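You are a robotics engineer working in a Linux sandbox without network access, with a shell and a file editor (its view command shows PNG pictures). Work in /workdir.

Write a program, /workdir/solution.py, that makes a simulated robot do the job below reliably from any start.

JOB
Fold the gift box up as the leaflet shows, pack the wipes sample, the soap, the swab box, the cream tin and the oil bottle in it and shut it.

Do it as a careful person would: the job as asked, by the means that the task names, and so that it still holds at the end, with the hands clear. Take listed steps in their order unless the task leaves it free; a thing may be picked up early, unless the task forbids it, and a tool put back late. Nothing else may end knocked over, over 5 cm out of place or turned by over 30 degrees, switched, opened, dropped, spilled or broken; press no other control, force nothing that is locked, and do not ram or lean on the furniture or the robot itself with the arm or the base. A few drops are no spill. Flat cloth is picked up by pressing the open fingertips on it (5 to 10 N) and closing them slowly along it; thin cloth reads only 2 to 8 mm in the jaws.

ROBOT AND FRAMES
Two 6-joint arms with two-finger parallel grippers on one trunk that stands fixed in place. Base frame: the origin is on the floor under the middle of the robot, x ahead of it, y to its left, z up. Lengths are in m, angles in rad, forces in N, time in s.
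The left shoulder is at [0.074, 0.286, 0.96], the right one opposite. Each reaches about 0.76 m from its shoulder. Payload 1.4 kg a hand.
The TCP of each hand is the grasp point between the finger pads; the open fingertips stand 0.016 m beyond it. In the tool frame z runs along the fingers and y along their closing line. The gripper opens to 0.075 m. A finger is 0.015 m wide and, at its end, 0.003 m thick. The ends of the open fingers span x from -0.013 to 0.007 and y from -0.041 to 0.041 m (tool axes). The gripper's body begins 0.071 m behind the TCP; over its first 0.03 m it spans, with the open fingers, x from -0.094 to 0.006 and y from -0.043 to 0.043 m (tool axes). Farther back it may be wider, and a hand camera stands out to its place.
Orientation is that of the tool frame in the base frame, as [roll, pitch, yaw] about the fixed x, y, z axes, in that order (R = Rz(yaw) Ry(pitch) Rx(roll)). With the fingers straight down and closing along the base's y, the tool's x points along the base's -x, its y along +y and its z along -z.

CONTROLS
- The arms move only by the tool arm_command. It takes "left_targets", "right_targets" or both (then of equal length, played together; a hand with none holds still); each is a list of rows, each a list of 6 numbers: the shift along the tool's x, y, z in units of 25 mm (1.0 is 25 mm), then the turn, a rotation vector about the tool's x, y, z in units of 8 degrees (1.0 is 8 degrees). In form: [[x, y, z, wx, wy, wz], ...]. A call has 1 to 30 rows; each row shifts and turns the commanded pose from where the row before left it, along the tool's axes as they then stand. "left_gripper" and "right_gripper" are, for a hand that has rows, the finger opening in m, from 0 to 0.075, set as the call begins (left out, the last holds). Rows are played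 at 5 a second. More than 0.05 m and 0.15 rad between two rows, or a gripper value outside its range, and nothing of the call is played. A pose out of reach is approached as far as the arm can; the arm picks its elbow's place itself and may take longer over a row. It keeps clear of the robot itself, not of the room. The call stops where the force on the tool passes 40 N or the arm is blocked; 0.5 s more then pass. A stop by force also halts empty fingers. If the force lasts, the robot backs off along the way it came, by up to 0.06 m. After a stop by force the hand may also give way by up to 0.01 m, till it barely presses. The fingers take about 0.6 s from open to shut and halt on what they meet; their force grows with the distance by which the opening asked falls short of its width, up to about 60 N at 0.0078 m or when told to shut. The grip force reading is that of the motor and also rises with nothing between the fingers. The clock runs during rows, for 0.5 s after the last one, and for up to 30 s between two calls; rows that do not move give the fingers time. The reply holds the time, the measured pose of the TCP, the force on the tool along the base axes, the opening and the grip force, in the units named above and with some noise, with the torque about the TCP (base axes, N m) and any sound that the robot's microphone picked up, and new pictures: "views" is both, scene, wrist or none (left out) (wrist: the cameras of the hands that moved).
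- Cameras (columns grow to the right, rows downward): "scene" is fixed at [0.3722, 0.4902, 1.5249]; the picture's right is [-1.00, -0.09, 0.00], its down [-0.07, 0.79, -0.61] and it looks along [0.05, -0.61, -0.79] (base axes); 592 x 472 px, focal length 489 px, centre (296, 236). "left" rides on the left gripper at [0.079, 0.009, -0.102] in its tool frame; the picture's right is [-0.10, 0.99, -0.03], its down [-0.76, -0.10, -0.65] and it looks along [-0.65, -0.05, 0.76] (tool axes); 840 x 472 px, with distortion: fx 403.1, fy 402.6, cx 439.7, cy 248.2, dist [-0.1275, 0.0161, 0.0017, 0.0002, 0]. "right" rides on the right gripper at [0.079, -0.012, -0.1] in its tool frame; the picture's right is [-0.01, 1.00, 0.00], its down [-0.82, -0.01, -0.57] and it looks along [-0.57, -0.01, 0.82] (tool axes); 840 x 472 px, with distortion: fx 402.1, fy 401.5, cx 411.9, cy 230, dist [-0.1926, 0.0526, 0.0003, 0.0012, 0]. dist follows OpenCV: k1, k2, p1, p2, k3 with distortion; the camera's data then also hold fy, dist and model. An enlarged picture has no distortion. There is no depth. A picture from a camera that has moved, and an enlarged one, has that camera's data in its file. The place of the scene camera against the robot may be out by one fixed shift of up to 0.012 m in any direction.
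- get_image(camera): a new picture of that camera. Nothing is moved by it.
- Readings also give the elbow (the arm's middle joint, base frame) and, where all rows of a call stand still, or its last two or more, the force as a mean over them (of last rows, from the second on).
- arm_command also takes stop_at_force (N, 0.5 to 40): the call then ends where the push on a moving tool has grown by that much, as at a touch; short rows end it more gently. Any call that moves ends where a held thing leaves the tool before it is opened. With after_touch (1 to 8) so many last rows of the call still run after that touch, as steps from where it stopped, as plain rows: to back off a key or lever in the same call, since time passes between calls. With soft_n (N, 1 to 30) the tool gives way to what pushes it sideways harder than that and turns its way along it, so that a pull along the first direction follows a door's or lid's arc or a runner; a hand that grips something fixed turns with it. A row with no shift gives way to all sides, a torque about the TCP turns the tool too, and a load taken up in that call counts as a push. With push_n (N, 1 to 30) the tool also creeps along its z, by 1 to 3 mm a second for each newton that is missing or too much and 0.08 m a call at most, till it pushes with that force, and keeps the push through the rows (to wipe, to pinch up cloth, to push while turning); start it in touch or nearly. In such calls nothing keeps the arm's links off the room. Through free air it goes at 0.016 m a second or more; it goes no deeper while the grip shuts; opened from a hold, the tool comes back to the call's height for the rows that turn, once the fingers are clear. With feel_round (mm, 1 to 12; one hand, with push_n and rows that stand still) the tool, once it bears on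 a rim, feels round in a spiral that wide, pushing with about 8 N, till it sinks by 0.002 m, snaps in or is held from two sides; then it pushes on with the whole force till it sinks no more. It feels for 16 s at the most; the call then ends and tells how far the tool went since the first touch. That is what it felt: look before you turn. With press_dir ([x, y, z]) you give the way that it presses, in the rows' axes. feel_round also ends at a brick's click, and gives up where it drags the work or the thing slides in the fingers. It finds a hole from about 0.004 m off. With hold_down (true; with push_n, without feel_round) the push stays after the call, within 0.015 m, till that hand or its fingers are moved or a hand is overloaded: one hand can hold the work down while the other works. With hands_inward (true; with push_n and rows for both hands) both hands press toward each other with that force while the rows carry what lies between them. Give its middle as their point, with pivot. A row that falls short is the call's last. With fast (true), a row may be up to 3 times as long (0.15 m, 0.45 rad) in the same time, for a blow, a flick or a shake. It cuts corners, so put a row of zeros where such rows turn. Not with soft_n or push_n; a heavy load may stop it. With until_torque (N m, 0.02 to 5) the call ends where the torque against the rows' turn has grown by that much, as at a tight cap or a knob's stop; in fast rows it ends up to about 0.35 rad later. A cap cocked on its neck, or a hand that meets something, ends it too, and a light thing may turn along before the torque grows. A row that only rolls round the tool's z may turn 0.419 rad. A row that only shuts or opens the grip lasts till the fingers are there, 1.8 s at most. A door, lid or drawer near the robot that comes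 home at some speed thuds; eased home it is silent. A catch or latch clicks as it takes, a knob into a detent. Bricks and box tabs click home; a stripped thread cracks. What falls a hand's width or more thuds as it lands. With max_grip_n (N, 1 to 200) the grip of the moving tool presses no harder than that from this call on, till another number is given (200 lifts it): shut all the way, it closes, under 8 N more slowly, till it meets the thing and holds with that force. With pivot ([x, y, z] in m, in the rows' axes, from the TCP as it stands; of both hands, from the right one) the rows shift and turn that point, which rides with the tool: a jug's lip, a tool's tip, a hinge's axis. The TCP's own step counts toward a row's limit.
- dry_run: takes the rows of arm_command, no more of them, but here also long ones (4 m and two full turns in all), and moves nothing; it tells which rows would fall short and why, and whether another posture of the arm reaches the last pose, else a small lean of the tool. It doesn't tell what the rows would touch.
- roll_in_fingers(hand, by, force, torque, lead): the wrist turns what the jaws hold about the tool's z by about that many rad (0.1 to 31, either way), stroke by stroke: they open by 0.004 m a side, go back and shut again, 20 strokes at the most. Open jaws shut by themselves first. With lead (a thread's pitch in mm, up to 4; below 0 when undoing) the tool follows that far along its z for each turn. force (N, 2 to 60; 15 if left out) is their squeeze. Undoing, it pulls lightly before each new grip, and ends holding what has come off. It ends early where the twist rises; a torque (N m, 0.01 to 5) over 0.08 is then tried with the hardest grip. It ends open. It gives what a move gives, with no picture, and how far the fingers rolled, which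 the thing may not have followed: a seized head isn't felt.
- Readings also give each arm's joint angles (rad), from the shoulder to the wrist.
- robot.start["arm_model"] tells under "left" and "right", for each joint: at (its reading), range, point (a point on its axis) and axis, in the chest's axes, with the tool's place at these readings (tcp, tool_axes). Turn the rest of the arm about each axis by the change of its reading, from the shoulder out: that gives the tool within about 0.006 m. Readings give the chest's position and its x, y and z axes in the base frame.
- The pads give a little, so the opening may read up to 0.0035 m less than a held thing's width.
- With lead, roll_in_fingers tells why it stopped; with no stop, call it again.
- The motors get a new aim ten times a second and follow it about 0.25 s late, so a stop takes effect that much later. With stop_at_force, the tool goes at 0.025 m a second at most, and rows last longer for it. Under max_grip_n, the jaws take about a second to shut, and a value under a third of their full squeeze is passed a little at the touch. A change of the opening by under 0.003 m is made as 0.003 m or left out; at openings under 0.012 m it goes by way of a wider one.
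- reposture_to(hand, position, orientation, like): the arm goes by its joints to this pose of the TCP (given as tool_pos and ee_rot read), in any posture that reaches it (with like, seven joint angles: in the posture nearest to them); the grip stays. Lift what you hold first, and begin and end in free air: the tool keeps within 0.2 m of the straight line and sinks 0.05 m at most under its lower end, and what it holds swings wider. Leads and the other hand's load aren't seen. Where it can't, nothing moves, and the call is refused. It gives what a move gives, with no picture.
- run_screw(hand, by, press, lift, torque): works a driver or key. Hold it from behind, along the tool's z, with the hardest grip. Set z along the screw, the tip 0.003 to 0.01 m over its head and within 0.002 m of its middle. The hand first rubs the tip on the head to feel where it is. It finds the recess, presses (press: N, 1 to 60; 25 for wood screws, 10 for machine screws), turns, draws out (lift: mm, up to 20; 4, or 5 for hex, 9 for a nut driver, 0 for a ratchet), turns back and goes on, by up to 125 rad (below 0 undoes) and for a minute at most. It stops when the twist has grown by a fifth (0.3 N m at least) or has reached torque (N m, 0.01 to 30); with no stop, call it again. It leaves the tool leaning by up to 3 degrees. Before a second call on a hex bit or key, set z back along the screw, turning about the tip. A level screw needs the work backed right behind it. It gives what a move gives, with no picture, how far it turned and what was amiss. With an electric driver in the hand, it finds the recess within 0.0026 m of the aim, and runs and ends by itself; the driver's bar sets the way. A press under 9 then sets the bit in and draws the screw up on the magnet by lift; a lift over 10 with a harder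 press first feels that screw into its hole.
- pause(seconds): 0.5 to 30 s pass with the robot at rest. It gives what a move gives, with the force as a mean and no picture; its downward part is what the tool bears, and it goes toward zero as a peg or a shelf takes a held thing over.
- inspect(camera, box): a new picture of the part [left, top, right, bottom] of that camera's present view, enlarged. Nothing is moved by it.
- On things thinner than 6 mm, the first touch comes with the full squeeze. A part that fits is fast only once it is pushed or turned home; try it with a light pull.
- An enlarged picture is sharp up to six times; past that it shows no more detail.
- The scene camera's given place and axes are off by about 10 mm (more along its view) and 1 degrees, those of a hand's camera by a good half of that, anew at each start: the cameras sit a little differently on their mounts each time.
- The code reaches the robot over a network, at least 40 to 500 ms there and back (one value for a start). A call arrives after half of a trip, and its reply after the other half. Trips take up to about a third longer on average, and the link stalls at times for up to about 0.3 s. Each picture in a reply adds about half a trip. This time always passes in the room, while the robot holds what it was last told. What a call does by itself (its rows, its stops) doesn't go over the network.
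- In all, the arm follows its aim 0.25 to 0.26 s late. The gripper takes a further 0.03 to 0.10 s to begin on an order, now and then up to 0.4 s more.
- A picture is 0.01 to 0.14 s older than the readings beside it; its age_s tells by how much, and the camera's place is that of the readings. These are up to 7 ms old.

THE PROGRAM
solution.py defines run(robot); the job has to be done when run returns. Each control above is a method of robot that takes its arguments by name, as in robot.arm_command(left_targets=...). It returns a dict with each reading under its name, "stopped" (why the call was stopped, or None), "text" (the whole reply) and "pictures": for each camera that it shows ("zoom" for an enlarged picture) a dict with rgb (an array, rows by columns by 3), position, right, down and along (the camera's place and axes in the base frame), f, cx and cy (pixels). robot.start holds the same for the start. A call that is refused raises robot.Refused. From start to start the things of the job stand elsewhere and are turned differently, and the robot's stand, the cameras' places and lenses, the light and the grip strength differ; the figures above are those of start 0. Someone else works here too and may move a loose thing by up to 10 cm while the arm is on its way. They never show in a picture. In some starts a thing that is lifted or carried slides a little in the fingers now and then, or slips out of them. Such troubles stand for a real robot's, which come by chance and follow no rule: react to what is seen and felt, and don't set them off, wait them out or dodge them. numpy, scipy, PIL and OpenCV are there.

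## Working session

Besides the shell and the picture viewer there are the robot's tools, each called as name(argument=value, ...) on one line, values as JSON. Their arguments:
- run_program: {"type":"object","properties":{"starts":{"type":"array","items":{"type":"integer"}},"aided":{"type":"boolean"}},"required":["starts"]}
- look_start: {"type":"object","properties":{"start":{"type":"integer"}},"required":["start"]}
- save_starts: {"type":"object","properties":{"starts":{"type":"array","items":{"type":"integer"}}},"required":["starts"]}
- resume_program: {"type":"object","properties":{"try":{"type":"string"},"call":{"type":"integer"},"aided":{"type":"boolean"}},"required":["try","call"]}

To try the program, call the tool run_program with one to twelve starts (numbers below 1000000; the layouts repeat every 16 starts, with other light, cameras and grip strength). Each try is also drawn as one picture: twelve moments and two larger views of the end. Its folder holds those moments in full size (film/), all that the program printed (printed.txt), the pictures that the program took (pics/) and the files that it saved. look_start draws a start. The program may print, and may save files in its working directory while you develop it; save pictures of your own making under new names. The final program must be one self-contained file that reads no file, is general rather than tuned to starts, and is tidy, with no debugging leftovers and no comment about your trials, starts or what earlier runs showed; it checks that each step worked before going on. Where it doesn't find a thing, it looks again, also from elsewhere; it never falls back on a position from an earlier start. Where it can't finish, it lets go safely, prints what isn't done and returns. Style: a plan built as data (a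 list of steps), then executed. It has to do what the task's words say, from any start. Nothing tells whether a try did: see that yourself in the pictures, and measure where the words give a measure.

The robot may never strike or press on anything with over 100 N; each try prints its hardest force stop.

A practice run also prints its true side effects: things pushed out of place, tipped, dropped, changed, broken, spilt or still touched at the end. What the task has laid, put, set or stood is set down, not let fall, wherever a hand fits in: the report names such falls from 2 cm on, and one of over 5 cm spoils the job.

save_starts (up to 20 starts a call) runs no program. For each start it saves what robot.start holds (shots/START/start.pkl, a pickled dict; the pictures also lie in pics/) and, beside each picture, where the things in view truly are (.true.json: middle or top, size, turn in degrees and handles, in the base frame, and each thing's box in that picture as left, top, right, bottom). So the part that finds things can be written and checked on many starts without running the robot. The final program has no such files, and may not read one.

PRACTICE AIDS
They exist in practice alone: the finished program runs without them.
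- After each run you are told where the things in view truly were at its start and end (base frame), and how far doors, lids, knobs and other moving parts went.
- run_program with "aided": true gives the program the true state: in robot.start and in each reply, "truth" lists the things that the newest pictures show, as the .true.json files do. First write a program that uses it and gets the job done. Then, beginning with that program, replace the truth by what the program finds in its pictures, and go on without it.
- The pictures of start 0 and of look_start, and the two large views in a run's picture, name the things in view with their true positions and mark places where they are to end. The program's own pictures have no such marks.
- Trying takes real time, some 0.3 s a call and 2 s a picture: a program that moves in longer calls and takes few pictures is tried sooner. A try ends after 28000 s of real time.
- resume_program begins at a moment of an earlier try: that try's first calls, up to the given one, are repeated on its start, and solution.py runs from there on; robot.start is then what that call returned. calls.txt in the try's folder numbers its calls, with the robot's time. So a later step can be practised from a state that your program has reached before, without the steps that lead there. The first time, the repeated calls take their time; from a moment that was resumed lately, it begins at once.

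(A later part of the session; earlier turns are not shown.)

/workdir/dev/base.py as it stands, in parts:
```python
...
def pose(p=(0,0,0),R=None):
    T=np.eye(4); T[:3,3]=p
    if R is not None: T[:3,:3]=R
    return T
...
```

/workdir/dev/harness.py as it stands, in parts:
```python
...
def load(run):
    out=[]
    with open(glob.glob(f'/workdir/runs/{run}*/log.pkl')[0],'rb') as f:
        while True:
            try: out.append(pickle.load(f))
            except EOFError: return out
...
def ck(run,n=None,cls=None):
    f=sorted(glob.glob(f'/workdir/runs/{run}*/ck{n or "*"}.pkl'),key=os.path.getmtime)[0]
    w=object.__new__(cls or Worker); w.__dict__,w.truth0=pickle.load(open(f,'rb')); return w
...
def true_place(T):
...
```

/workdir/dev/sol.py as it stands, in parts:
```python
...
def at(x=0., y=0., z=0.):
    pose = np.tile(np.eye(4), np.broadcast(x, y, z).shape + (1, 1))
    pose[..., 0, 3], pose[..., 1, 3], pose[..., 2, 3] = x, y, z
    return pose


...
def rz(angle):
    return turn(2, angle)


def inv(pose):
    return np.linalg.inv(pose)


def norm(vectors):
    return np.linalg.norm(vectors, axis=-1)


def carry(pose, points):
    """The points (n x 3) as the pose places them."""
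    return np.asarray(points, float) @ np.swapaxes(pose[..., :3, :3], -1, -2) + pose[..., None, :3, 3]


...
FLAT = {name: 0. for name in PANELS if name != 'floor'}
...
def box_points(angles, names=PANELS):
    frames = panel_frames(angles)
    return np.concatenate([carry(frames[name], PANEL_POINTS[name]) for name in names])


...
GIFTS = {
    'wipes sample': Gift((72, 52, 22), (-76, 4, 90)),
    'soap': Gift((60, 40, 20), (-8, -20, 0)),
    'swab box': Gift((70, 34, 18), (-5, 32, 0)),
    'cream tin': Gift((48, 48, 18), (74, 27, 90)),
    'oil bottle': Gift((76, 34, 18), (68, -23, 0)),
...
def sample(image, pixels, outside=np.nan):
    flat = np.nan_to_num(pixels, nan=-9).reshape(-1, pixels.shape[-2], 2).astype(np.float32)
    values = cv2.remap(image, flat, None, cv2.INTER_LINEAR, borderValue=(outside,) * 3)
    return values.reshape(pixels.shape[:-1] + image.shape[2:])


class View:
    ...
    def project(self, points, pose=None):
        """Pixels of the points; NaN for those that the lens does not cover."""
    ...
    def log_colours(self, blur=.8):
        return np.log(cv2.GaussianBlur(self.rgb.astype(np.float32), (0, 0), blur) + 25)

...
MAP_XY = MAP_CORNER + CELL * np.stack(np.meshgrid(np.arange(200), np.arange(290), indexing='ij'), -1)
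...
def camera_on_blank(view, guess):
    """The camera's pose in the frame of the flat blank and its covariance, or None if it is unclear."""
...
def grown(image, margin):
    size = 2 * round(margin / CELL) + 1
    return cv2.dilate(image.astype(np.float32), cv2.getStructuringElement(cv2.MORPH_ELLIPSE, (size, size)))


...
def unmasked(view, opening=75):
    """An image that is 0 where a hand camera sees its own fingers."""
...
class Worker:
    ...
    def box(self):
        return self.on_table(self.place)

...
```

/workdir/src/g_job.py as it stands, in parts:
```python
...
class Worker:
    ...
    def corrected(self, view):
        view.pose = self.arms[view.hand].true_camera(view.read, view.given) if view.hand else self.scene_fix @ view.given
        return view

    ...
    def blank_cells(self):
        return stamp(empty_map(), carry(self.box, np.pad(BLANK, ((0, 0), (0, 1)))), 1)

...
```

```bash
cd /workdir && cat src/h_plan.py dev/harness.py dev/feas.py dev/mock.py dev/build dev/o dev/zooms.py dev/showmap.py; cat solution.py | tail -30
```

```text
# ---------------------------------------------------------------- finding a way

@dataclass
class Ways:
    """The ways to do a knack: moves from `work` and, if there are any, one of the `holds` by the other hand.

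    The knack moves the panel `moved` with all that hangs on it; the panels in `rests` need the table under them.
    """
    work: list
    holds: list = ()
    moved: str = None
    rests: tuple = ()
    turns: str = 'whh'

    def woven(self, work, hold):
        """The moves of both hands in one list; the first `turns` go to the work, the hold or both."""
        work, hold = iter(work), iter(hold)
        first = [replace(next(work), together=next(hold)) if who == 'b' else next(work if who == 'w' else hold) for who in self.turns]
        return [*first, *work, *hold]


def variants(knack, *choices):
    return [knack(*choice) for choice in product(*choices)]


def sampled(moves):
    """Keys that stand for the moves, and the hand's hull at each."""
    keys, hulls, opening = [], [], 75
    for move in moves:
        opening = np.mean(move.holds) if move.holds else opening if move.opening is None else move.opening
        for key in move.keys:
            hull = carry(key.pose, hand_points(opening))
            if not keys or key is move.keys[-1] and np.any(key.force) or norm(hull - hulls[-1]).max() > (
                    12 if key is move.keys[-1] else 50):
                keys.append(key)
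                hulls.append(hull)
    return keys, np.array(hulls)


HAND_BLOCKS = np.array([[[0, -44, 150], [43, 50, 63]], [[0, 55, 124], [18, 46, 17]], [[0, -32, 74], [30, 38, 13]]])


def clears_box(moves, points):
    """Whether the body of the hand stays off the table and off these points of the box."""
    keys, hulls = sampled(moves)
    local = carry(inv(np.array([key.pose for key in keys])), points)
    touched = (np.abs(local[:, :, None] - HAND_BLOCKS[:, 0]) < HAND_BLOCKS[:, 1] + 5).all(-1).any()
    return not touched and hulls[:, hand_points(0)[:, 2] > 60, 2].min() > 8


def cheapest_ways(usable, toll):
    """Costs of sliding the box from the first place of a grid to each, and the node before each on the way.

    `usable` tells for each grip at which places it works; the nodes of an added last layer are the box let go.
    """
    nodes = np.arange(usable.size + toll.size).reshape(-1, *toll.shape)
    gripped, free = nodes[:-1][usable], np.broadcast_to(nodes[-1], usable.shape)[usable]
    links = [(free, gripped, np.full(len(free), 300.)), (gripped, free, np.ones(len(free)))]
    for step in product((-1, 0, 1), (-1, 0, 1), (-1, 0, 1) if toll.shape[2] > 1 else (0,)):
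        both = usable & np.roll(usable, step, (1, 2, 3))
        links.append((np.roll(nodes[:-1], step, (1, 2, 3))[both], nodes[:-1][both],
                      np.broadcast_to(toll, both.shape)[both] + 20 * norm(step)))
    starts, ends, costs = (np.concatenate(column) for column in zip(*links))
    graph = csr_matrix((costs, (starts, ends)), (nodes.size, nodes.size))
    totals, before = dijkstra(graph, indices=usable.size, return_predecessors=True)
    return totals[usable.size:], before


class Planner(Worker):
    """Picks the way to do a knack, and first shifts the box or the gifts where there is no room for any."""

    def margins(self, moves, frames, relief):
        """For the moves made in each of the frames: the leeway, roughly in degrees, and the arm's balls."""
        hand, (keys, hulls) = moves[0].hand, sampled(moves)
        joints = self.arms[hand].joints(frames[:, None] @ np.array([key.pose for key in keys]))
        margin, balls = joint_room(joints).min(1) - 3, np.zeros(joints.shape[:2] + (len(BALL_RADII), 3))
        live = margin > 0
        if live.any():
            turns = np.swapaxes(frames[live, :3, :3], 1, 2)
            aims = strained(hand, joints[live], [key.force for key in keys] @ turns, [key.moment for key in keys] @ turns)
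            balls[live] = arm_balls(hand, joints[live])
            margin[live] = np.min([
                margin[live], joint_room(aims).min(1), trunk_room(balls[live]).min(1) / 2 - 5,
                trunk_room(arm_balls(hand, aims)).min(1) / 2 - 5,
                relief.gap(carry(frames[live], hulls.reshape(-1, 3))).min(1) / 2 - 2,
                relief.gap(balls[live][:, :, OF_FOREARM]).min((1, 2)) / 2 - 25], 0)
        return margin, balls

    def best_ways(self, ways, frames, relief):
        """For each frame, the greatest leeway and the moves that have it."""
        still = box_points(self.angles, [name for name in PANELS if not hangs_on(name, ways.moved)])
        holds = [(hold, *self.margins(hold, frames, relief)) for hold in ways.holds if clears_box(hold, still)]
        found = [(np.full(len(frames), -1.), None)]
        for moves in filter(lambda moves: clears_box(moves, still), ways.work):
            margin, balls = self.margins(moves, frames, relief)
            if not ways.holds:
                found.append((margin, moves))
            for hold, its_margin, its_balls in holds:
                both = np.minimum(margin, its_margin)
                live = both > 0
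                if hold[0].hand != moves[0].hand and live.any():
                    for key in range(its_balls.shape[1]):
                        both[live] = np.minimum(both[live], arms_apart(balls[live], its_balls[live, key:key + 1]).min(1))
                        live = both > 0
                    found.append((both, ways.woven(moves, hold)))
        margins = np.array([margin for margin, _ in found])
        footing = self.support[cells_of(carry(frames, box_points(FLAT, ('floor', *ways.rests))))].min(1)
        return np.minimum(margins.max(0), footing / 2 + 6), [found[i][1] for i in margins.argmax(0)]

    def grips(self):
        """Knacks that take hold of the box and slide it along a way, and whether they can turn it."""
        walls = [name for name in ('left side', 'right side') if self.angles[name] > 60]
        if self.angles['inner wall'] > 80:
            walls.append('front wall')
        if walls:
            return [partial(slide_box, self.angles, *choice) for choice in product(walls, HANDS, SPINS)], True
        return [partial(drag_blank, *choice) for choice in product(HANDS, (-40, 50, 150), (0, 90, 180, 270))], False

    def slide_for(self, ways, relief):
        """Moves that slide the box to or toward a place where one of the ways works, and its poses on the way."""
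        grips, turning = self.grips()
        steps = [np.fft.fftfreq(count, 1 / count) * step for count, step in ((27, 20), (41, 20), (36 if turning else 1, 10))]
        places = self.place + np.stack(np.meshgrid(*steps, indexing='ij'), -1)
        free = (np.abs(places[..., :2] - [370, 140]) < [170, 310]).all(-1) | (norm(places - self.place) < 30)
        frames, points = self.on_table(places), box_points(self.angles)
        placed = carry(frames[free], points[::4])
        room = np.min([relief.gap(placed).min(1) - 15, np.where(points[::4, 2] > 70, placed[..., 0] - 205, 99).min(1),
                       self.support[cells_of(carry(frames[free], [points.mean(0), [0, 0, 0]]))].min(1) - 50], 0)
        toll = np.zeros(free.shape)
        toll[free] = 60 * (distance_to(self.gift_heights() > 0)[cells_of(placed)].min(1) < 15) - 5 * np.minimum(room, 0)
        free[free] = room >= min(0, room[0] - 3)
        grips = [grip for grip in grips if clears_box(grip([at()]), points)]
        usable = np.zeros((len(grips), *free.shape), bool)
        for i, grip in enumerate(grips):
            usable[i][free] = self.margins(grip([at()]), frames[free], relief)[0] > 2
        costs, before = cheapest_ways(usable, toll)
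        frames, order = frames.reshape(-1, 4, 4), np.argsort(costs)[1:np.isfinite(costs).sum()]
        node, best = None, np.inf
        for first in range(0, len(order), 250):
            some = order[first:first + 250]
            if costs[some[0]] > best:
                break
            margin = self.best_ways(ways, frames[some], relief)[0]
            rating = np.where(margin > 1.5, costs[some] + 50 * np.maximum(7 - margin, 0), np.inf)
            if rating.min() < best:
                node, best = usable.size + some[rating.argmin()], rating.min()
        if node is None:
            raise Mishap('there is no room for it')
        path = [node]
        while before[path[0]] != usable.size:
            path.insert(0, before[path[0]])
        leg = np.array(path[:np.argmax(np.array(path) >= usable.size)])
        way = frames[leg % free.size]
        return grips[leg[0] // free.size](list(inv(self.box) @ way)), way

    def make_room(self, points):
        """Puts aside the gifts that lie near these points, and tells whether there were any."""
        near = [name for name, place in self.loose.items() if GIFTS[name].gap(carry(inv(self.on_table(place)), points)).min() < 9]
        for name in near:
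            self.put_aside(name, points[points[:, 2] < self.table + 60])
        return bool(near)

    def takes(self, name):
        """The ways to take a gift, each with its leeway."""
        relief, frame = self.relief(but=name), self.on_table(self.loose[name])
        spins = range(0, 360, 30 if GIFTS[name].size[0] == GIFTS[name].size[1] else 180)
        grasps = product(HANDS, spins, (0, -12, 12, -24, 24))
        rated = [(self.margins(take(GIFTS[name], *grasp), frame[None], relief)[0][0], grasp) for grasp in grasps]
        return [grasp for margin, grasp in sorted(rated, key=lambda way: abs(way[1][2]) / 4 - min(way[0], 8)) if margin > 0]

    def put_aside(self, name, keep_off):
        gift, relief = GIFTS[name], self.relief(but=name)
        places = self.chance.uniform([200, -600, -180], [620, 600, 180], (6000, 3))
        swept = empty_map()
        swept[cells_of(keep_off)] = 1
        places = places[(self.support[cells_of(places)] > 45) & (distance_to(swept > 0)[cells_of(places)] > 65)]
        frames = self.on_table(places)
        clear = relief.gap(carry(frames, np.r_[along_edges(gift.corners[:, :2], 20, 1)[0], [[0, 0, 0]]])).min(1)
        merit = norm(places[:, :2] - [370, 120]) - .5 * norm(places[:, :2] - self.loose[name][:2]) + 4 * np.minimum(clear, 30)
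        for grasp in self.takes(name):
            good = (self.margins(put(gift, *grasp), frames, relief)[0] > 5) & (clear > 12)
            if good.any():
                place = places[good][merit[good].argmax()]
                self.perform(take(gift, *grasp), self.on_table(self.loose.pop(name)))
                self.perform(put(gift, *grasp), self.on_table(place))
                self.loose[name] = place
                return
        raise Mishap(f'the {name} is in the way and cannot be put aside')

    def prepare(self, make_ways):
        """The moves of a way that works, once all has been shifted for it."""
        for _ in range(12):
            ways, relief = make_ways(self.angles), Relief(self.table, self.fixed)
            (margin,), (moves,) = self.best_ways(ways, self.box[None], relief)
            moves, way = (moves, self.box[None]) if margin > 0 else self.slide_for(ways, relief)
            swept = carry(self.box, sampled(moves)[1].reshape(-1, 3))
            if margin <= 0:
                swept = np.r_[swept, carry(way, box_points(self.angles)).reshape(-1, 3)]
            if not self.make_room(swept):
                if margin > 0:
                    return moves
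                self.perform(moves, self.box)
                self.place = np.r_[way[-1, :2, 3], atan2(way[-1, 1, 0], way[-1, 0, 0])]
            self.look()
        raise Mishap('the box does not come to a good place')
import sys,pickle,glob,time,os
sys.path.insert(0,'/workdir/dev')
import sol
from sol import *
np.set_printoptions(precision=1,suppress=True,linewidth=170)
TRUE={n:'gift box '+{'flap':'lid flap','left wing':'left lid wing','right wing':'right lid wing'}.get(n,n) for n in FLAT}
SH={n:''.join(w[0] for w in n.split()) if ' ' in n else n for n in FLAT}
def P(*a):
    with open('out.txt','a') as f: print(*a,file=f)
def load(run):
    out=[]
    with open(glob.glob(f'/workdir/runs/{run}*/log.pkl')[0],'rb') as f:
        while True:
            try: out.append(pickle.load(f))
            except EOFError: return out
def tr(d):
    s=' '.join(f"{SH[k]}={d[v]['now']:.0f}" for k,v in TRUE.items() if v in d and abs(d[v]['now'])>1.5); b=d.get('gift box')
    return (f"box {np.round(np.array(b['centre'])*1000).astype(int)} {b['yaw']:.0f} "+(f"tilt {b['tilt']} " if b['tilt'] else '') if b else '')+s
class Tap:
    def __init__(s,robot,n=0):
        s.r=robot; s.start=robot.start; s.Refused=robot.Refused; s.n=n; s.truth={}; s.note('start',{},robot.start)
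    def note(s,name,kw,r):
        if 'heard' in r: P('  heard',r['heard'])
        for t in r.get('truth') or []: s.truth[t['name']]=dict(t,_n=s.n)
        with open('log.pkl','ab') as f: pickle.dump(dict(n=s.n,name=name,kw=kw,r=dict(r)),f)
    def __getattr__(s,name):
        if name.startswith('__'): raise AttributeError(name)
        def f(**kw):
            r=getattr(s.r,name)(**kw); s.n+=1; s.note(name,kw,r); return r
        return f
def save(w,tag=''):
    t=w.driver.robot; w.driver.robot=None; w.driver.reply=dict(w.driver.reply)
    pickle.dump((w.__dict__,t.truth),open(f'ck{t.n}.pkl','wb')); w.driver.robot=t; P('ck',t.n,tag,'t',w.driver.reply['clock'])
def ck(run,n=None,cls=None):
    f=sorted(glob.glob(f'/workdir/runs/{run}*/ck{n or "*"}.pkl'),key=os.path.getmtime)[0]
    w=object.__new__(cls or Worker); w.__dict__,w.truth0=pickle.load(open(f,'rb')); return w
def restore(robot,run,n,cls=None):
    w=ck(run,n,cls); w.driver.robot=Tap(robot,n); w.driver.robot.truth={**w.truth0,**({} if hasattr(type(robot),'mock') else w.driver.robot.truth)}; return w

def true_place(T):
    b=T['gift box']; c=np.array(b['centre'])*1000; yaw=b['yaw']
    v=[]
    for k in ('front wall','back wall','left side','right side'):
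        t=T.get(TRUE[k])
        if t and t.get('_n')==b.get('_n'):
            d=np.array(t['pivot'])*1000-c; h=PANELS[k].hinge; v.append((wrap(atan2(d[1],d[0])-atan2(h[1],h[0])-yaw),norm(np.array(h))**2))
    if v: yaw+=np.clip(sum(a*b for a,b in v)/(sum(b for a,b in v)+80**2),-.5,.5)
    return at(c[0],c[1],0)@rz(yaw)
class Aided(Planner):
    mock=False
    def anchor(s): 
        T=true_place(s.driver.robot.truth); s.fix=at(*s.place[:2])@rz(s.place[2])@inv(T)
    def zoom(s,pts):
        v=s.scene0; u=v.project(carry(s.box,pts)); lo,hi=u.min(0)-14,u.max(0)+14
        return s.driver.robot.inspect(camera='scene',box=[int(max(0,lo[0])),int(max(0,lo[1])),int(min(v.rgb.shape[1],hi[0])),int(min(v.rgb.shape[0],hi[1]))])
    def sync(s):
        T=s.driver.robot.truth; B=s.fix@true_place(T); s.place=np.r_[B[:2,3],atan2(B[1,0],B[0,0])]
        s.angles={k:T[v]['now'] if v in T else 0 for k,v in TRUE.items()}
    def track(s,*names):
        if s.mock: return
        T=s.driver.robot.truth; n0=s.driver.robot.n; s.zoom(box_points(s.angles)); s.sync()
        for k in range(2):
            miss=[n for n in FLAT if T.get(TRUE[n],{}).get('_n',-1)<=n0]
            if miss: s.zoom(box_points(s.angles,miss[-1:] if k else miss[:1])); s.sync()
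    def say(s,hand,tag='',key=None):
        d=s.driver; r=d.reply; H=inv(s.box)@s.arms[hand].true_pose(d.read(hand)); F=-s.box[:3,:3].T@r.get(hand+'_mean force',r[hand+'_ft_force'])
        extra=[l for l in r['text'].split('\n') if l and not l.startswith(('left_','right_','clock','chest','left joints','right joints'))]
        e='' if key is None else f"d{np.round(H[:3,3]-key.pose[:3,3]).astype(int)} {norm(to_vector(inv(H)@key.pose)[3:]):.0f}deg"
        T=d.robot.truth; now={k:T[v]['now'] for k,v in TRUE.items() if v in T}; last=getattr(s,'_last',{}); b=T['gift box']; now['box']=(*np.round(np.array(b['centre'])*1000).astype(int).tolist(),int(b['yaw']),b['tilt'])
        ch=[k for k in now if k not in last or np.abs(np.subtract(now[k],last[k])).max()>1.1]; s._last={**last,**{k:now[k] for k in ch}}
        P(d.robot.n,tag,hand[0],e,'F',np.round(F).astype(int),f"o{d.opening(hand):.1f} g{r[hand+'_grip_force']:.0f}",*[f"{SH[k]}={now[k]:.0f}" if k!='box' else now[k] for k in ch if last or k=='box' or abs(now[k])>1],*extra)
    names=(); shots=()
    def look(s): s.track(*s.names)
    def do(s,m,frame):
        s.i+=1
        if s.mock: m.holds=None
        try: super().do(m,frame)
        finally:
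            for p in (m,m.together):
                if p and not s.mock and not m.arrive: s.say(p.hand,s.i,p.keys[-1].placed(inv(s.box)@frame))
        if s.i in s.shots and not s.mock: s.zoom(box_points(s.angles))
    def perform(s,moves,frame):
        s.i=-1; super().perform(moves,frame)
    def slide_for(s,*a):
        t=time.time(); m,way=super().slide_for(*a); P('slide',m[0].hand,s.place,'->',way[-1,:2,3],round(atan2(way[-1,1,0],way[-1,0,0])),f'{time.time()-t:.0f}s'); return m,way
    def put_aside(s,name,k):
        super().put_aside(name,k); P('aside',name,s.loose[name])
    def knack(s,make,names=(),shots=(),**k):
        s.names=names; s.look(); moves=s.prepare(make); s.views=s.sightings=[]; save(s,'ready')
        s.shots=shots; s.perform(moves,s.box); s.shots=(); fake(s,**k); s.look(); save(s,tr(s.driver.robot.truth))
def resume(robot,run,n,cls=Aided):
    w=restore(robot,run,n,cls)
    if not hasattr(w,'fix'): w.anchor(); w.scene0=View(load(run)[0]['r']['pictures']['scene'])
    w.mock=hasattr(type(robot),'mock'); w._last={}; w.driver.__dict__.setdefault('adrift',set()); w.driver.__dict__.setdefault('clicks',0)
    if not getattr(w,'loose',None) and w.support.max()<=1:
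        top=w.support>0; w.support=distance_to(~top)-distance_to(top); w.loose={}
        for n in GIFTS:
            T=item(w,n)[0]; w.loose[n]=np.r_[T[:2,3],atan2(T[1,0],T[0,0])]
        w.fixed[(w.fixed<TALLEST)&(MAP_XY[...,1]<300)]=0
    if w.mock: robot.put(w); w.sync()
    return w
def item(w,name):
    t=w.driver.robot.truth[name]; c=np.array(t['centre'])*1000
    return at(z=w.table)@w.fix@at(c[0],c[1])@rz(t['yaw']),np.array(t['size'])*1000
SP=(0,180)
def fake(w,**k):
    if w.mock: w.angles.update({n:k[s] for n,s in SH.items() if s in k})
import sys; sys.path.insert(0,'/workdir/dev')
from harness import *
XS=np.arange(240,520,30); YS=np.arange(0,420,50); AS=np.arange(-180,180,15)
PL=np.array(list(product(XS,YS,AS)),float)
def bare():
    w=object.__new__(Planner); w.arms={h:Arm(h) for h in HANDS}; w.table=735.; w.fixed=empty_map(); w.support=empty_map()+100; w.loose={}; return w
def region(w,ways,A):
    w.angles=A; return w.best_ways(ways,w.on_table(PL),Relief(w.table,w.fixed))[0].reshape(len(XS),len(YS),len(AS))
def head(): print(' '*14,' '.join(f'{v:3d}'[-3:] for v in AS))
def show(n,R,ymin=80,xmax=400,least=2): print(f'{n:14}',' '.join(f'{v:3d}' for v in (R>least)[XS<=xmax][:,YS>=ymin].sum((0,1))))
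def xy(R):
    for i in range(len(XS))[::-1]: print(XS[i],' '.join(f'{R[i,j].max():3.0f}@{AS[R[i,j].argmax()]:<4d}' if R[i,j].max()>0 else '   .    ' for j in range(len(YS))[::-1]))
    print('   ',' '.join(f'{y:5d}   ' for y in YS[::-1]))
def holds(spots,headings,leans,press):
    return variants(lambda h,p,a,l,s:hold_down(h,(*p,3),leaning(a,l,s),press),HANDS,spots,headings,leans,(0,90,180,270))
"""kinematic stand-in for the robot: python mock.py [start]"""
import sys,os,runpy,json,glob
sys.path.insert(0,'/workdir/dev')
from base import *
def truth(n):
    tt={}
    for f in glob.glob(f'/workdir/shots/{n}/**/*.true.json',recursive=True):
        j=json.load(open(f)); j=j if isinstance(j,list) else j.get('things',j)
        for t in j: tt[t['name']]=t
    return tt
class Mock:
    mock=True
    class Refused(Exception): pass
    def __init__(s,n):
        s.start=pickle.load(open(f'/workdir/shots/{n}/start.pkl','rb')); s.start['truth']=list(truth(n).values()); s.r=dict(s.start)
        s.K={h:Kin(s.start,h) for h in HANDS}; s.cmd={h:read_pose(s.r,h) for h in HANDS}; s.q={h:s.K[h].at for h in HANDS}; s.t=0; s.n=0
    def arm_command(s,**k):
        r=dict(s.r,text='',stopped=None,pictures={})
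        for h in HANDS:
            rows=k.get(h+'_targets')
            if rows is None: continue
            assert 1<=len(rows)<=30
            for w in rows:
                w=np.array(w); assert np.linalg.norm(w[:3])<=2 and np.radians(np.linalg.norm(w[3:])*8)<=.15,w
                s.cmd[h]=s.cmd[h]@pose(w[:3]*.025,rv(np.radians(w[3:]*8))); s.q[h],e=s.K[h].ik(s.cmd[h],s.q[h]); assert e<3e-3,(h,e,s.q[h])
            n=len(rows); r[h+'_tool_pos']=list(s.cmd[h][:3,3]); r[h+'_ee_rot']=list(Rot.from_matrix(s.cmd[h][:3,:3]).as_euler('xyz')); r[h+'_joint angles']=list(np.insert(s.q[h],2,0))
            if h+'_gripper' in k: r[h+'_opening']=k[h+'_gripper']
        s.t+=n*.2+.8; s.n+=1; r['clock']=s.t; s.r=r; return r
    def dry_run(s,**k): return dict(text='every row is in reach')
    def reposture_to(s,**k): return s.r
    def inspect(s,**k): return dict(text='')
    def get_image(s,camera):
        p=dict(s.start['pictures'][camera])
        if camera!='scene':
            D=s.cmd[camera]@inv(read_pose(s.start,camera))
            p['position']=D[:3,:3]@p['position']+D[:3,3]
            for k in ('right','down','along'): p[k]=D[:3,:3]@p[k]
        return dict(s.r,pictures={camera:p})
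    def pause(s,**k): s.t+=k['seconds']; return s.r
    def put(s,w):
        import sol
        for h in HANDS:
            T=w.driver.commanded[h]@inv(sol.TOOL_TO_HAND); T[:3,3]/=1000; s.cmd[h]=T; s.q[h]=np.array(w.driver.reply[h+'_joint angles'])[[0,1,3,4,5,6]]
        s.r=dict(w.driver.reply)
if __name__=='__main__':
    os.makedirs('/tmp/mock',exist_ok=True); os.chdir('/tmp/mock'); os.system('rm -f log.pkl out.txt'); import atexit; atexit.register(lambda:os.system('cat out.txt'))
    m=Mock(int(sys.argv[1]) if len(sys.argv)>1 else 0); runpy.run_path('/workdir/solution.py')['run'](m); print('ok',m.n,'calls',round(m.t),'s')
#!/bin/bash
cd /workdir; python - <<'P'
import glob
open('dev/sol.py','w').write('\n\n'.join(open(f).read() for f in sorted(glob.glob('src/*.py'))))
P
#!/bin/bash
cd /workdir/runs; for d in $(ls -d * | tail -${1:-1}); do echo "== $d"; sed -E 's/ +/ /g; s/\[ /[/g; s/ \]/]/g; s/ (fw|wt|iw|ls|rs|lfe|rfe|lbe|rbe)=(8[7-9]|9[0-3])//g' $d/out.txt | grep -E "${2:-.}"; done
"""zooms.py RUN N (last N zooms)  or  zooms.py RUN call call ..."""
import sys; sys.path.insert(0,'/workdir/dev')
from harness import *
L=[(e['n'],p['rgb']) for e in load(sys.argv[1])[1:] for p in (e['r'].get('pictures') or {}).values()]
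L=[x for k in sys.argv[2:] for x in L if x[0]==int(k)] if len(sys.argv)>3 or int(sys.argv[2])>12 else L[-int(sys.argv[2]):]
n=len(L); W=520 if n>2 else 700
ims=[cv2.resize(np.uint8(i)[...,::-1],(W,int(W*i.shape[0]/i.shape[1])),interpolation=cv2.INTER_AREA) for _,i in L]; H=max(i.shape[0] for i in ims)
ims=[cv2.putText(np.pad(i,((0,H-i.shape[0]),(0,0),(0,0))),str(k),(5,15),0,.5,(0,255,255)) for i,(k,_) in zip(ims,L)]
c=min(n,2) if n<=4 else 3
while len(ims)%c: ims.append(ims[0]*0)
cv2.imwrite('/tmp/z.png',np.vstack([np.hstack(ims[i:i+c]) for i in range(0,len(ims),c)]))
import sys; sys.path.insert(0,'/workdir/dev')
from harness import *
def draw(w,T=None):
    im=np.zeros(w.fixed.shape+(3,),np.uint8); im[w.support>0]=(90,110,90)
    h=w.fixed; m=h>0; im[m]=cv2.applyColorMap(np.uint8(np.clip(h/TALLEST,0,1)*255),cv2.COLORMAP_JET)[m]
    im[w.blank_cells()>0]=(200,170,230)
    im=cv2.resize(im,None,fx=2,fy=2,interpolation=cv2.INTER_NEAREST)
    for n,t in (T or {}).items():
        if 'gift' not in n and 'centre' in t:
            c=(np.array(t['centre'][:2])*1000-MAP_CORNER)/CELL*2; cv2.circle(im,(int(c[1]),int(c[0])),3,(255,255,255),-1)
    return np.ascontiguousarray(im[::-1,::-1])
if __name__=='__main__':
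    ims=[]
    for r in sys.argv[1:]:
        w=ck(r); im=draw(w,w.truth0); cv2.putText(im,r,(5,15),0,.5,(255,255,255)); ims.append(im)
    while len(ims)%2: ims.append(ims[0]*0)
    cv2.imwrite('/tmp/map.png',np.vstack([np.hstack(ims[i:i+2]) for i in range(0,len(ims),2)]))
import sys; sys.path.insert(0,'/workdir/dev')
from feas import *
def run(robot):
    w=Aided(Tap(robot)); t=time.time()
    w.survey(); P('survey',w.place,w.table,len(w.sightings),len(w.views),time.time()-t)
    pts=carry(w.box,box_points(w.angles))
    for h in HANDS: w.take_watch(h,pts[::7])
    w.last=[w.picture('scene',pts),w.picture('scene'),w.picture('left'),w.picture('right')]
    save(w,tr(w.driver.robot.truth))
```

```bash
cd /workdir && cat > /tmp/a.py <<'E'
import sys; sys.path.insert(0,'/workdir/dev')
from harness import *
rows=[]
for r in ('067_start0','067_start3'):
    w=ck(r); ims=[cv2.resize(v.rgb[...,::-1],(int(330*v.rgb.shape[1]/v.rgb.shape[0]),330),interpolation=cv2.INTER_AREA) for v in (w.last[0],w.last[2],w.last[3])]
    print([v.rgb.shape for v in w.last], w.driver.reply['clock'])
    rows.append(np.hstack(ims))
W=max(r.shape[1] for r in rows)
cv2.imwrite('/tmp/a.png',np.vstack([np.pad(r,((0,0),(0,W-r.shape[1]),(0,0))) for r in rows]))
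E
python /tmp/a.py; python dev/zooms.py 066 6
```

```text
[(472, 592, 3), (472, 592, 3), (472, 840, 3), (472, 840, 3)] 141.5
[(472, 592, 3), (472, 592, 3), (472, 840, 3), (472, 840, 3)] 139.9
```

View /tmp/a.png

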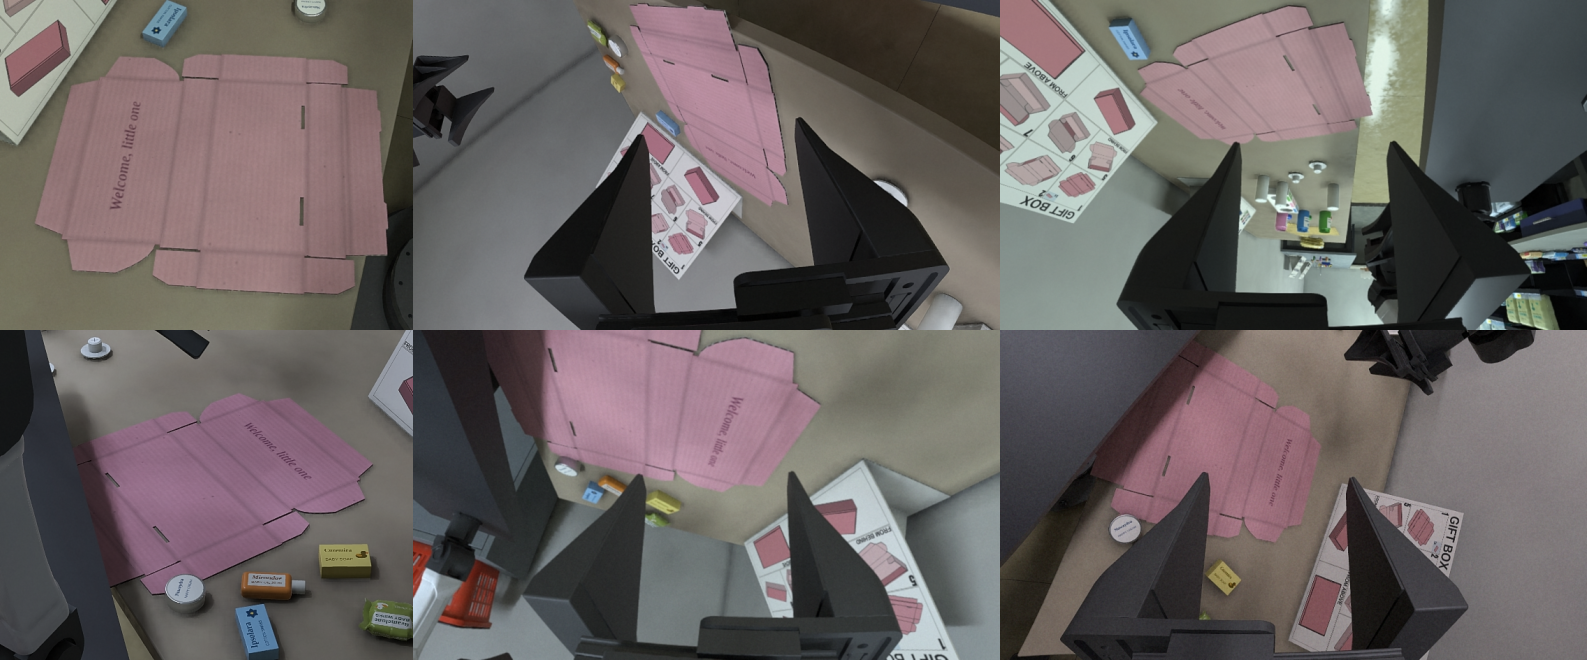

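View /tmp/z.png

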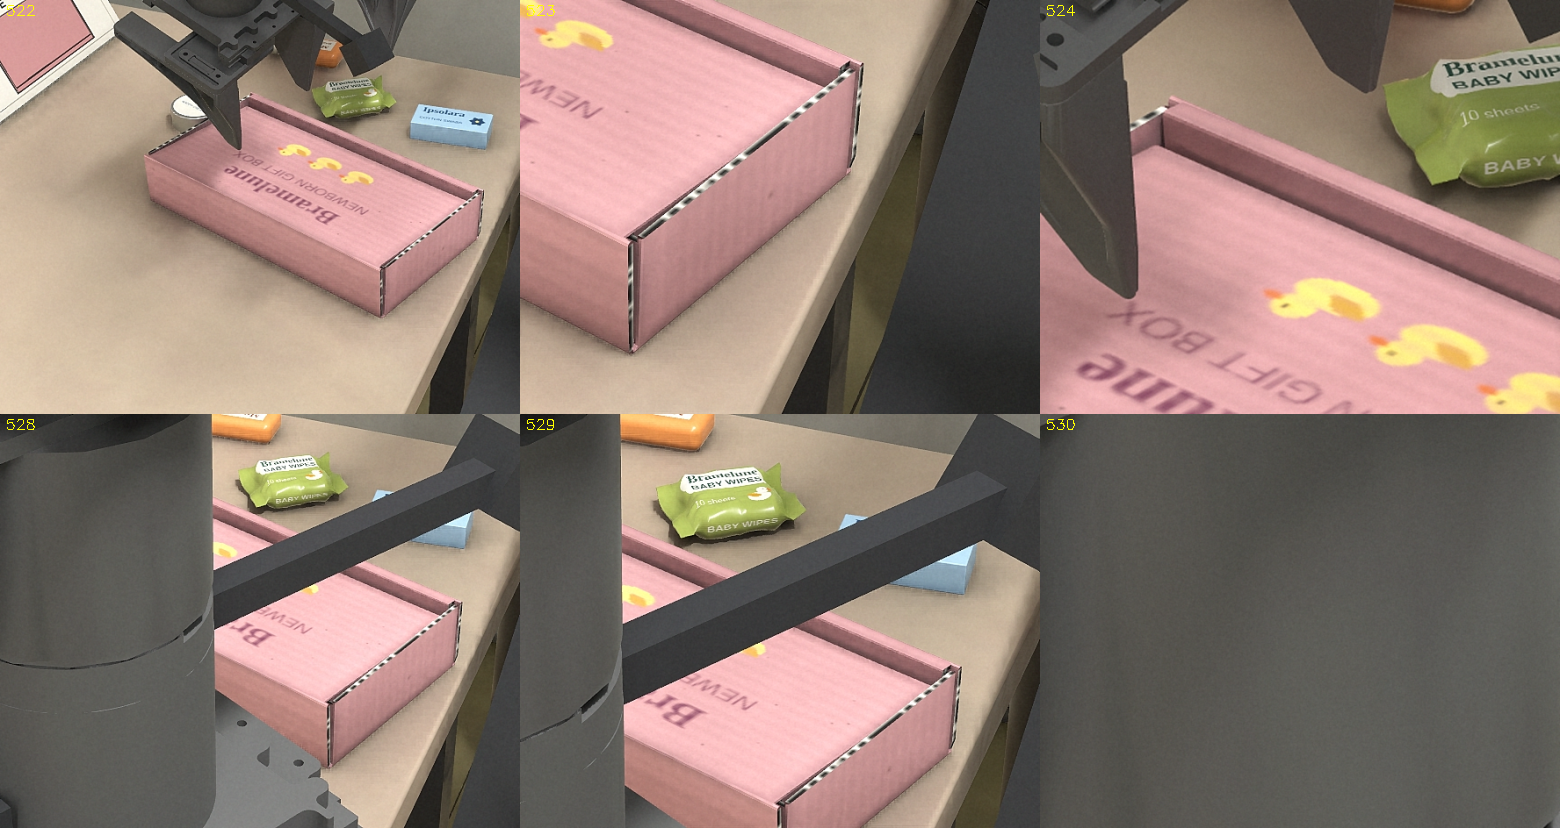

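```bash
cd /workdir && ls shots | tr '\n' ' '; ls shots/3 shots/3/pics; python - <<'E'
import json
j=json.load(open('/workdir/shots/3/pics/'+[f for f in __import__('os').listdir('/workdir/shots/3/pics') if 'scene' in f and 'true' in f][0]))
j=j if isinstance(j,list) else j.get('things',j)
for t in j:
    if 'gift' not in t['name'] or t['name'] in('gift box','gift box lid'): print(t)
E
cat > /tmp/a.py <<'E'
import sys; sys.path.insert(0,'/workdir/dev')
from harness import *
np.set_printoptions(precision=2)
R={}
for r in [f'067_start{i}' for i in range(7)]+['032_start11','032_start9']:
    w=ck(r,cls=Aided); T=w.truth0; w.fix=at(*w.place[:2])@rz(w.place[2])@inv(true_place(T))
    for v in w.views+getattr(w,'last',[])[:1]:
        if v.hand: w.corrected(v)
        else:
            f=camera_on_blank(v,inv(w.box)@v.given)
            if not f: continue
            v.pose=w.box@f[0]
        L=v.log_colours(); 
        if v.hand: L[unmasked(v)==0]=np.nan
        p=sample(L,v.project(carry(w.box,box_points(FLAT)))); p=p[~np.isnan(p[:,0])]
        if len(p)<100: continue
        p=np.median(p,0); R.setdefault('pinkabs',[]).append(p)
        rim=MAP_XY[(grown(w.blank_cells(),45)-grown(w.blank_cells(),15))>0]; q=sample(L,v.project(np.c_[rim,np.full(len(rim),w.table)])); R.setdefault('table',[]).append(np.nanmedian(q,0)-p)
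        for n,g in GIFTS.items():
            if n not in T: continue
            c=np.array(T[n]['centre'])*1000; F=at(z=w.table)@w.fix@at(c[0],c[1])@rz(T[n]['yaw'])
            pts=np.array(list(product(np.linspace(-.35,.35,9),np.linspace(-.35,.35,9),[1])))*g.size
            q=sample(L,v.project(carry(F,pts)))
            if not np.isnan(q).any():
                s=norm(q-q.mean(1,keepdims=True)); q=q[s>=np.percentile(s,60)] if 'tin' not in n else q
                R.setdefault(n,[]).append(np.median(q,0)-p); R.setdefault(n+' abs',[]).append(np.median(q,0))
M=np.array([[1,-1,0],[0,1,-1],[1/3,1/3,1/3]]).T
for n,q in sorted(R.items()):
    q=np.array(q)@M; print(f'{n:18}',len(q),*np.percentile(q,[5,50,95],axis=0).T)
E
python /tmp/a.py
```

```text
0 1 10 11 12 13 14 15 16 17 2 20 25 29 3 32 4 41 5 57 6 7 8 9 shots/3:
pics
start.pkl

shots/3/pics:
000_left.json
000_left.png
000_left.true.json
000_right.json
000_right.png
000_right.true.json
000_scene.json
000_scene.png
000_scene.true.json
{'name': 'gift box', 'centre': [0.291, 0.141, 0.743], 'size': [0.243, 0.128, 0.003], 'yaw': -73.0, 'tilt': 0, 'foot_top_z': [0.742, 0.745], 'box': [193, 215, 308, 300]}
{'name': 'wipes sample', 'centre': [0.474, -0.17, 0.753], 'size': [0.072, 0.052, 0.022], 'yaw': 150.0, 'tilt': 0, 'foot_top_z': [0.742, 0.764], 'box': [371, 324, 414, 353]}
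{'name': 'soap', 'centre': [0.458, -0.061, 0.752], 'size': [0.06, 0.04, 0.02], 'yaw': -16.0, 'tilt': 0, 'foot_top_z': [0.742, 0.762], 'box': [344, 289, 379, 311]}
{'name': 'swab box', 'centre': [0.32, -0.143, 0.751], 'size': [0.07, 0.034, 0.018], 'yaw': 86.0, 'tilt': 0, 'foot_top_z': [0.742, 0.76], 'box': [289, 328, 318, 368]}
{'name': 'cream tin', 'centre': [0.258, -0.06, 0.753], 'size': [0.048, 0.048, 0.018], 'yaw': 62.0, 'tilt': 4, 'foot_top_z': [0.741, 0.764], 'box': [242, 308, 269, 335]}
{'name': 'oil bottle', 'centre': [0.362, -0.076, 0.751], 'size': [0.076, 0.034, 0.018], 'yaw': -20.0, 'tilt': 0, 'foot_top_z': [0.742, 0.76], 'box': [292, 307, 335, 326]}
{'name': 'gift box lid', 'centre': [0.452, 0.19, 0.743], 'moves': 'turns', 'axis': [0.29, -0.96, 0.0], 'pivot': [0.396, 0.173, 0.743], 'now': -0.0, 'shut_open': [90.0, 0.0], 'box': [264, 207, 372, 266]}
cream tin          70 [-0.28 -0.24 -0.18] [0.02 0.06 0.12] [-0.6   0.21  0.38]
cream tin abs      70 [-0.09 -0.03  0.04] [-0.05  0.    0.08] [4.33 5.27 5.56]
oil bottle         53 [-0.16  0.03  0.14] [0.14 0.32 0.55] [-0.43 -0.08  0.13]
oil bottle abs     53 [0.02 0.25 0.39] [0.11 0.27 0.52] [4.62 4.97 5.33]
pinkabs            220 [0.15 0.22 0.3 ] [-0.14 -0.06 -0.01] [4.87 5.08 5.33]
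soap               59 [-0.2  -0.16 -0.13] [0.41 0.51 0.58] [-0.15  0.01  0.18]
soap abs           59 [-0.01  0.06  0.13] [0.32 0.44 0.55] [4.83 5.08 5.33]
swab box           70 [-0.54 -0.49 -0.34] [-0.17 -0.1  -0.03] [-0.27 -0.01  0.18]
swab box abs       70 [-0.34 -0.23 -0.14] [-0.23 -0.18 -0.05] [4.78 5.07 5.26]
table              220 [-0.22 -0.19 -0.13] [0.11 0.17 0.23] [-0.19 -0.06  0.09]
wipes sample       62 [-0.34 -0.28 -0.2 ] [0.35 0.5  0.58] [-0.54 -0.14  0.11]
wipes sample abs   62 [-0.15 -0.07  0.03] [0.21 0.43 0.56] [4.56 4.95 5.15]
```

```bash
cd /workdir && cat > /tmp/a.py <<'E'
import sys; sys.path.insert(0,'/workdir/dev')
from harness import *
rows=[]
for n,g in GIFTS.items():
    ims=[]
    for r in [f'067_start{i}' for i in range(7)]+['032_start11','032_start9']:
        w=ck(r,cls=Aided); T=w.truth0; w.fix=at(*w.place[:2])@rz(w.place[2])@inv(true_place(T))
        c=np.array(T[n]['centre'])*1000; F=at(z=w.table+9)@w.fix@at(c[0],c[1]); best=None
        for v in w.views:
            w.corrected(v); u=v.project(carry(F,g.corners*1.2))
            if (sample(unmasked(v),u,0)>.5).all():
                d=norm(v.pose[:3,3]-F[:3,3])
                if best is None or d<best[0]: best=d,v,u.mean(0)
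        if best:
            s=int(400*110/best[0]); ims.append(cv2.resize(cv2.getRectSubPix(best[1].rgb,(s,s),tuple(best[2])),(150,150))[...,::-1])
        else: ims.append(np.zeros((150,150,3),np.uint8))
    rows.append(np.hstack(ims))
cv2.imwrite('/tmp/a.png',np.vstack(rows))
E
python /tmp/a.py
```

```text
(no output)
```

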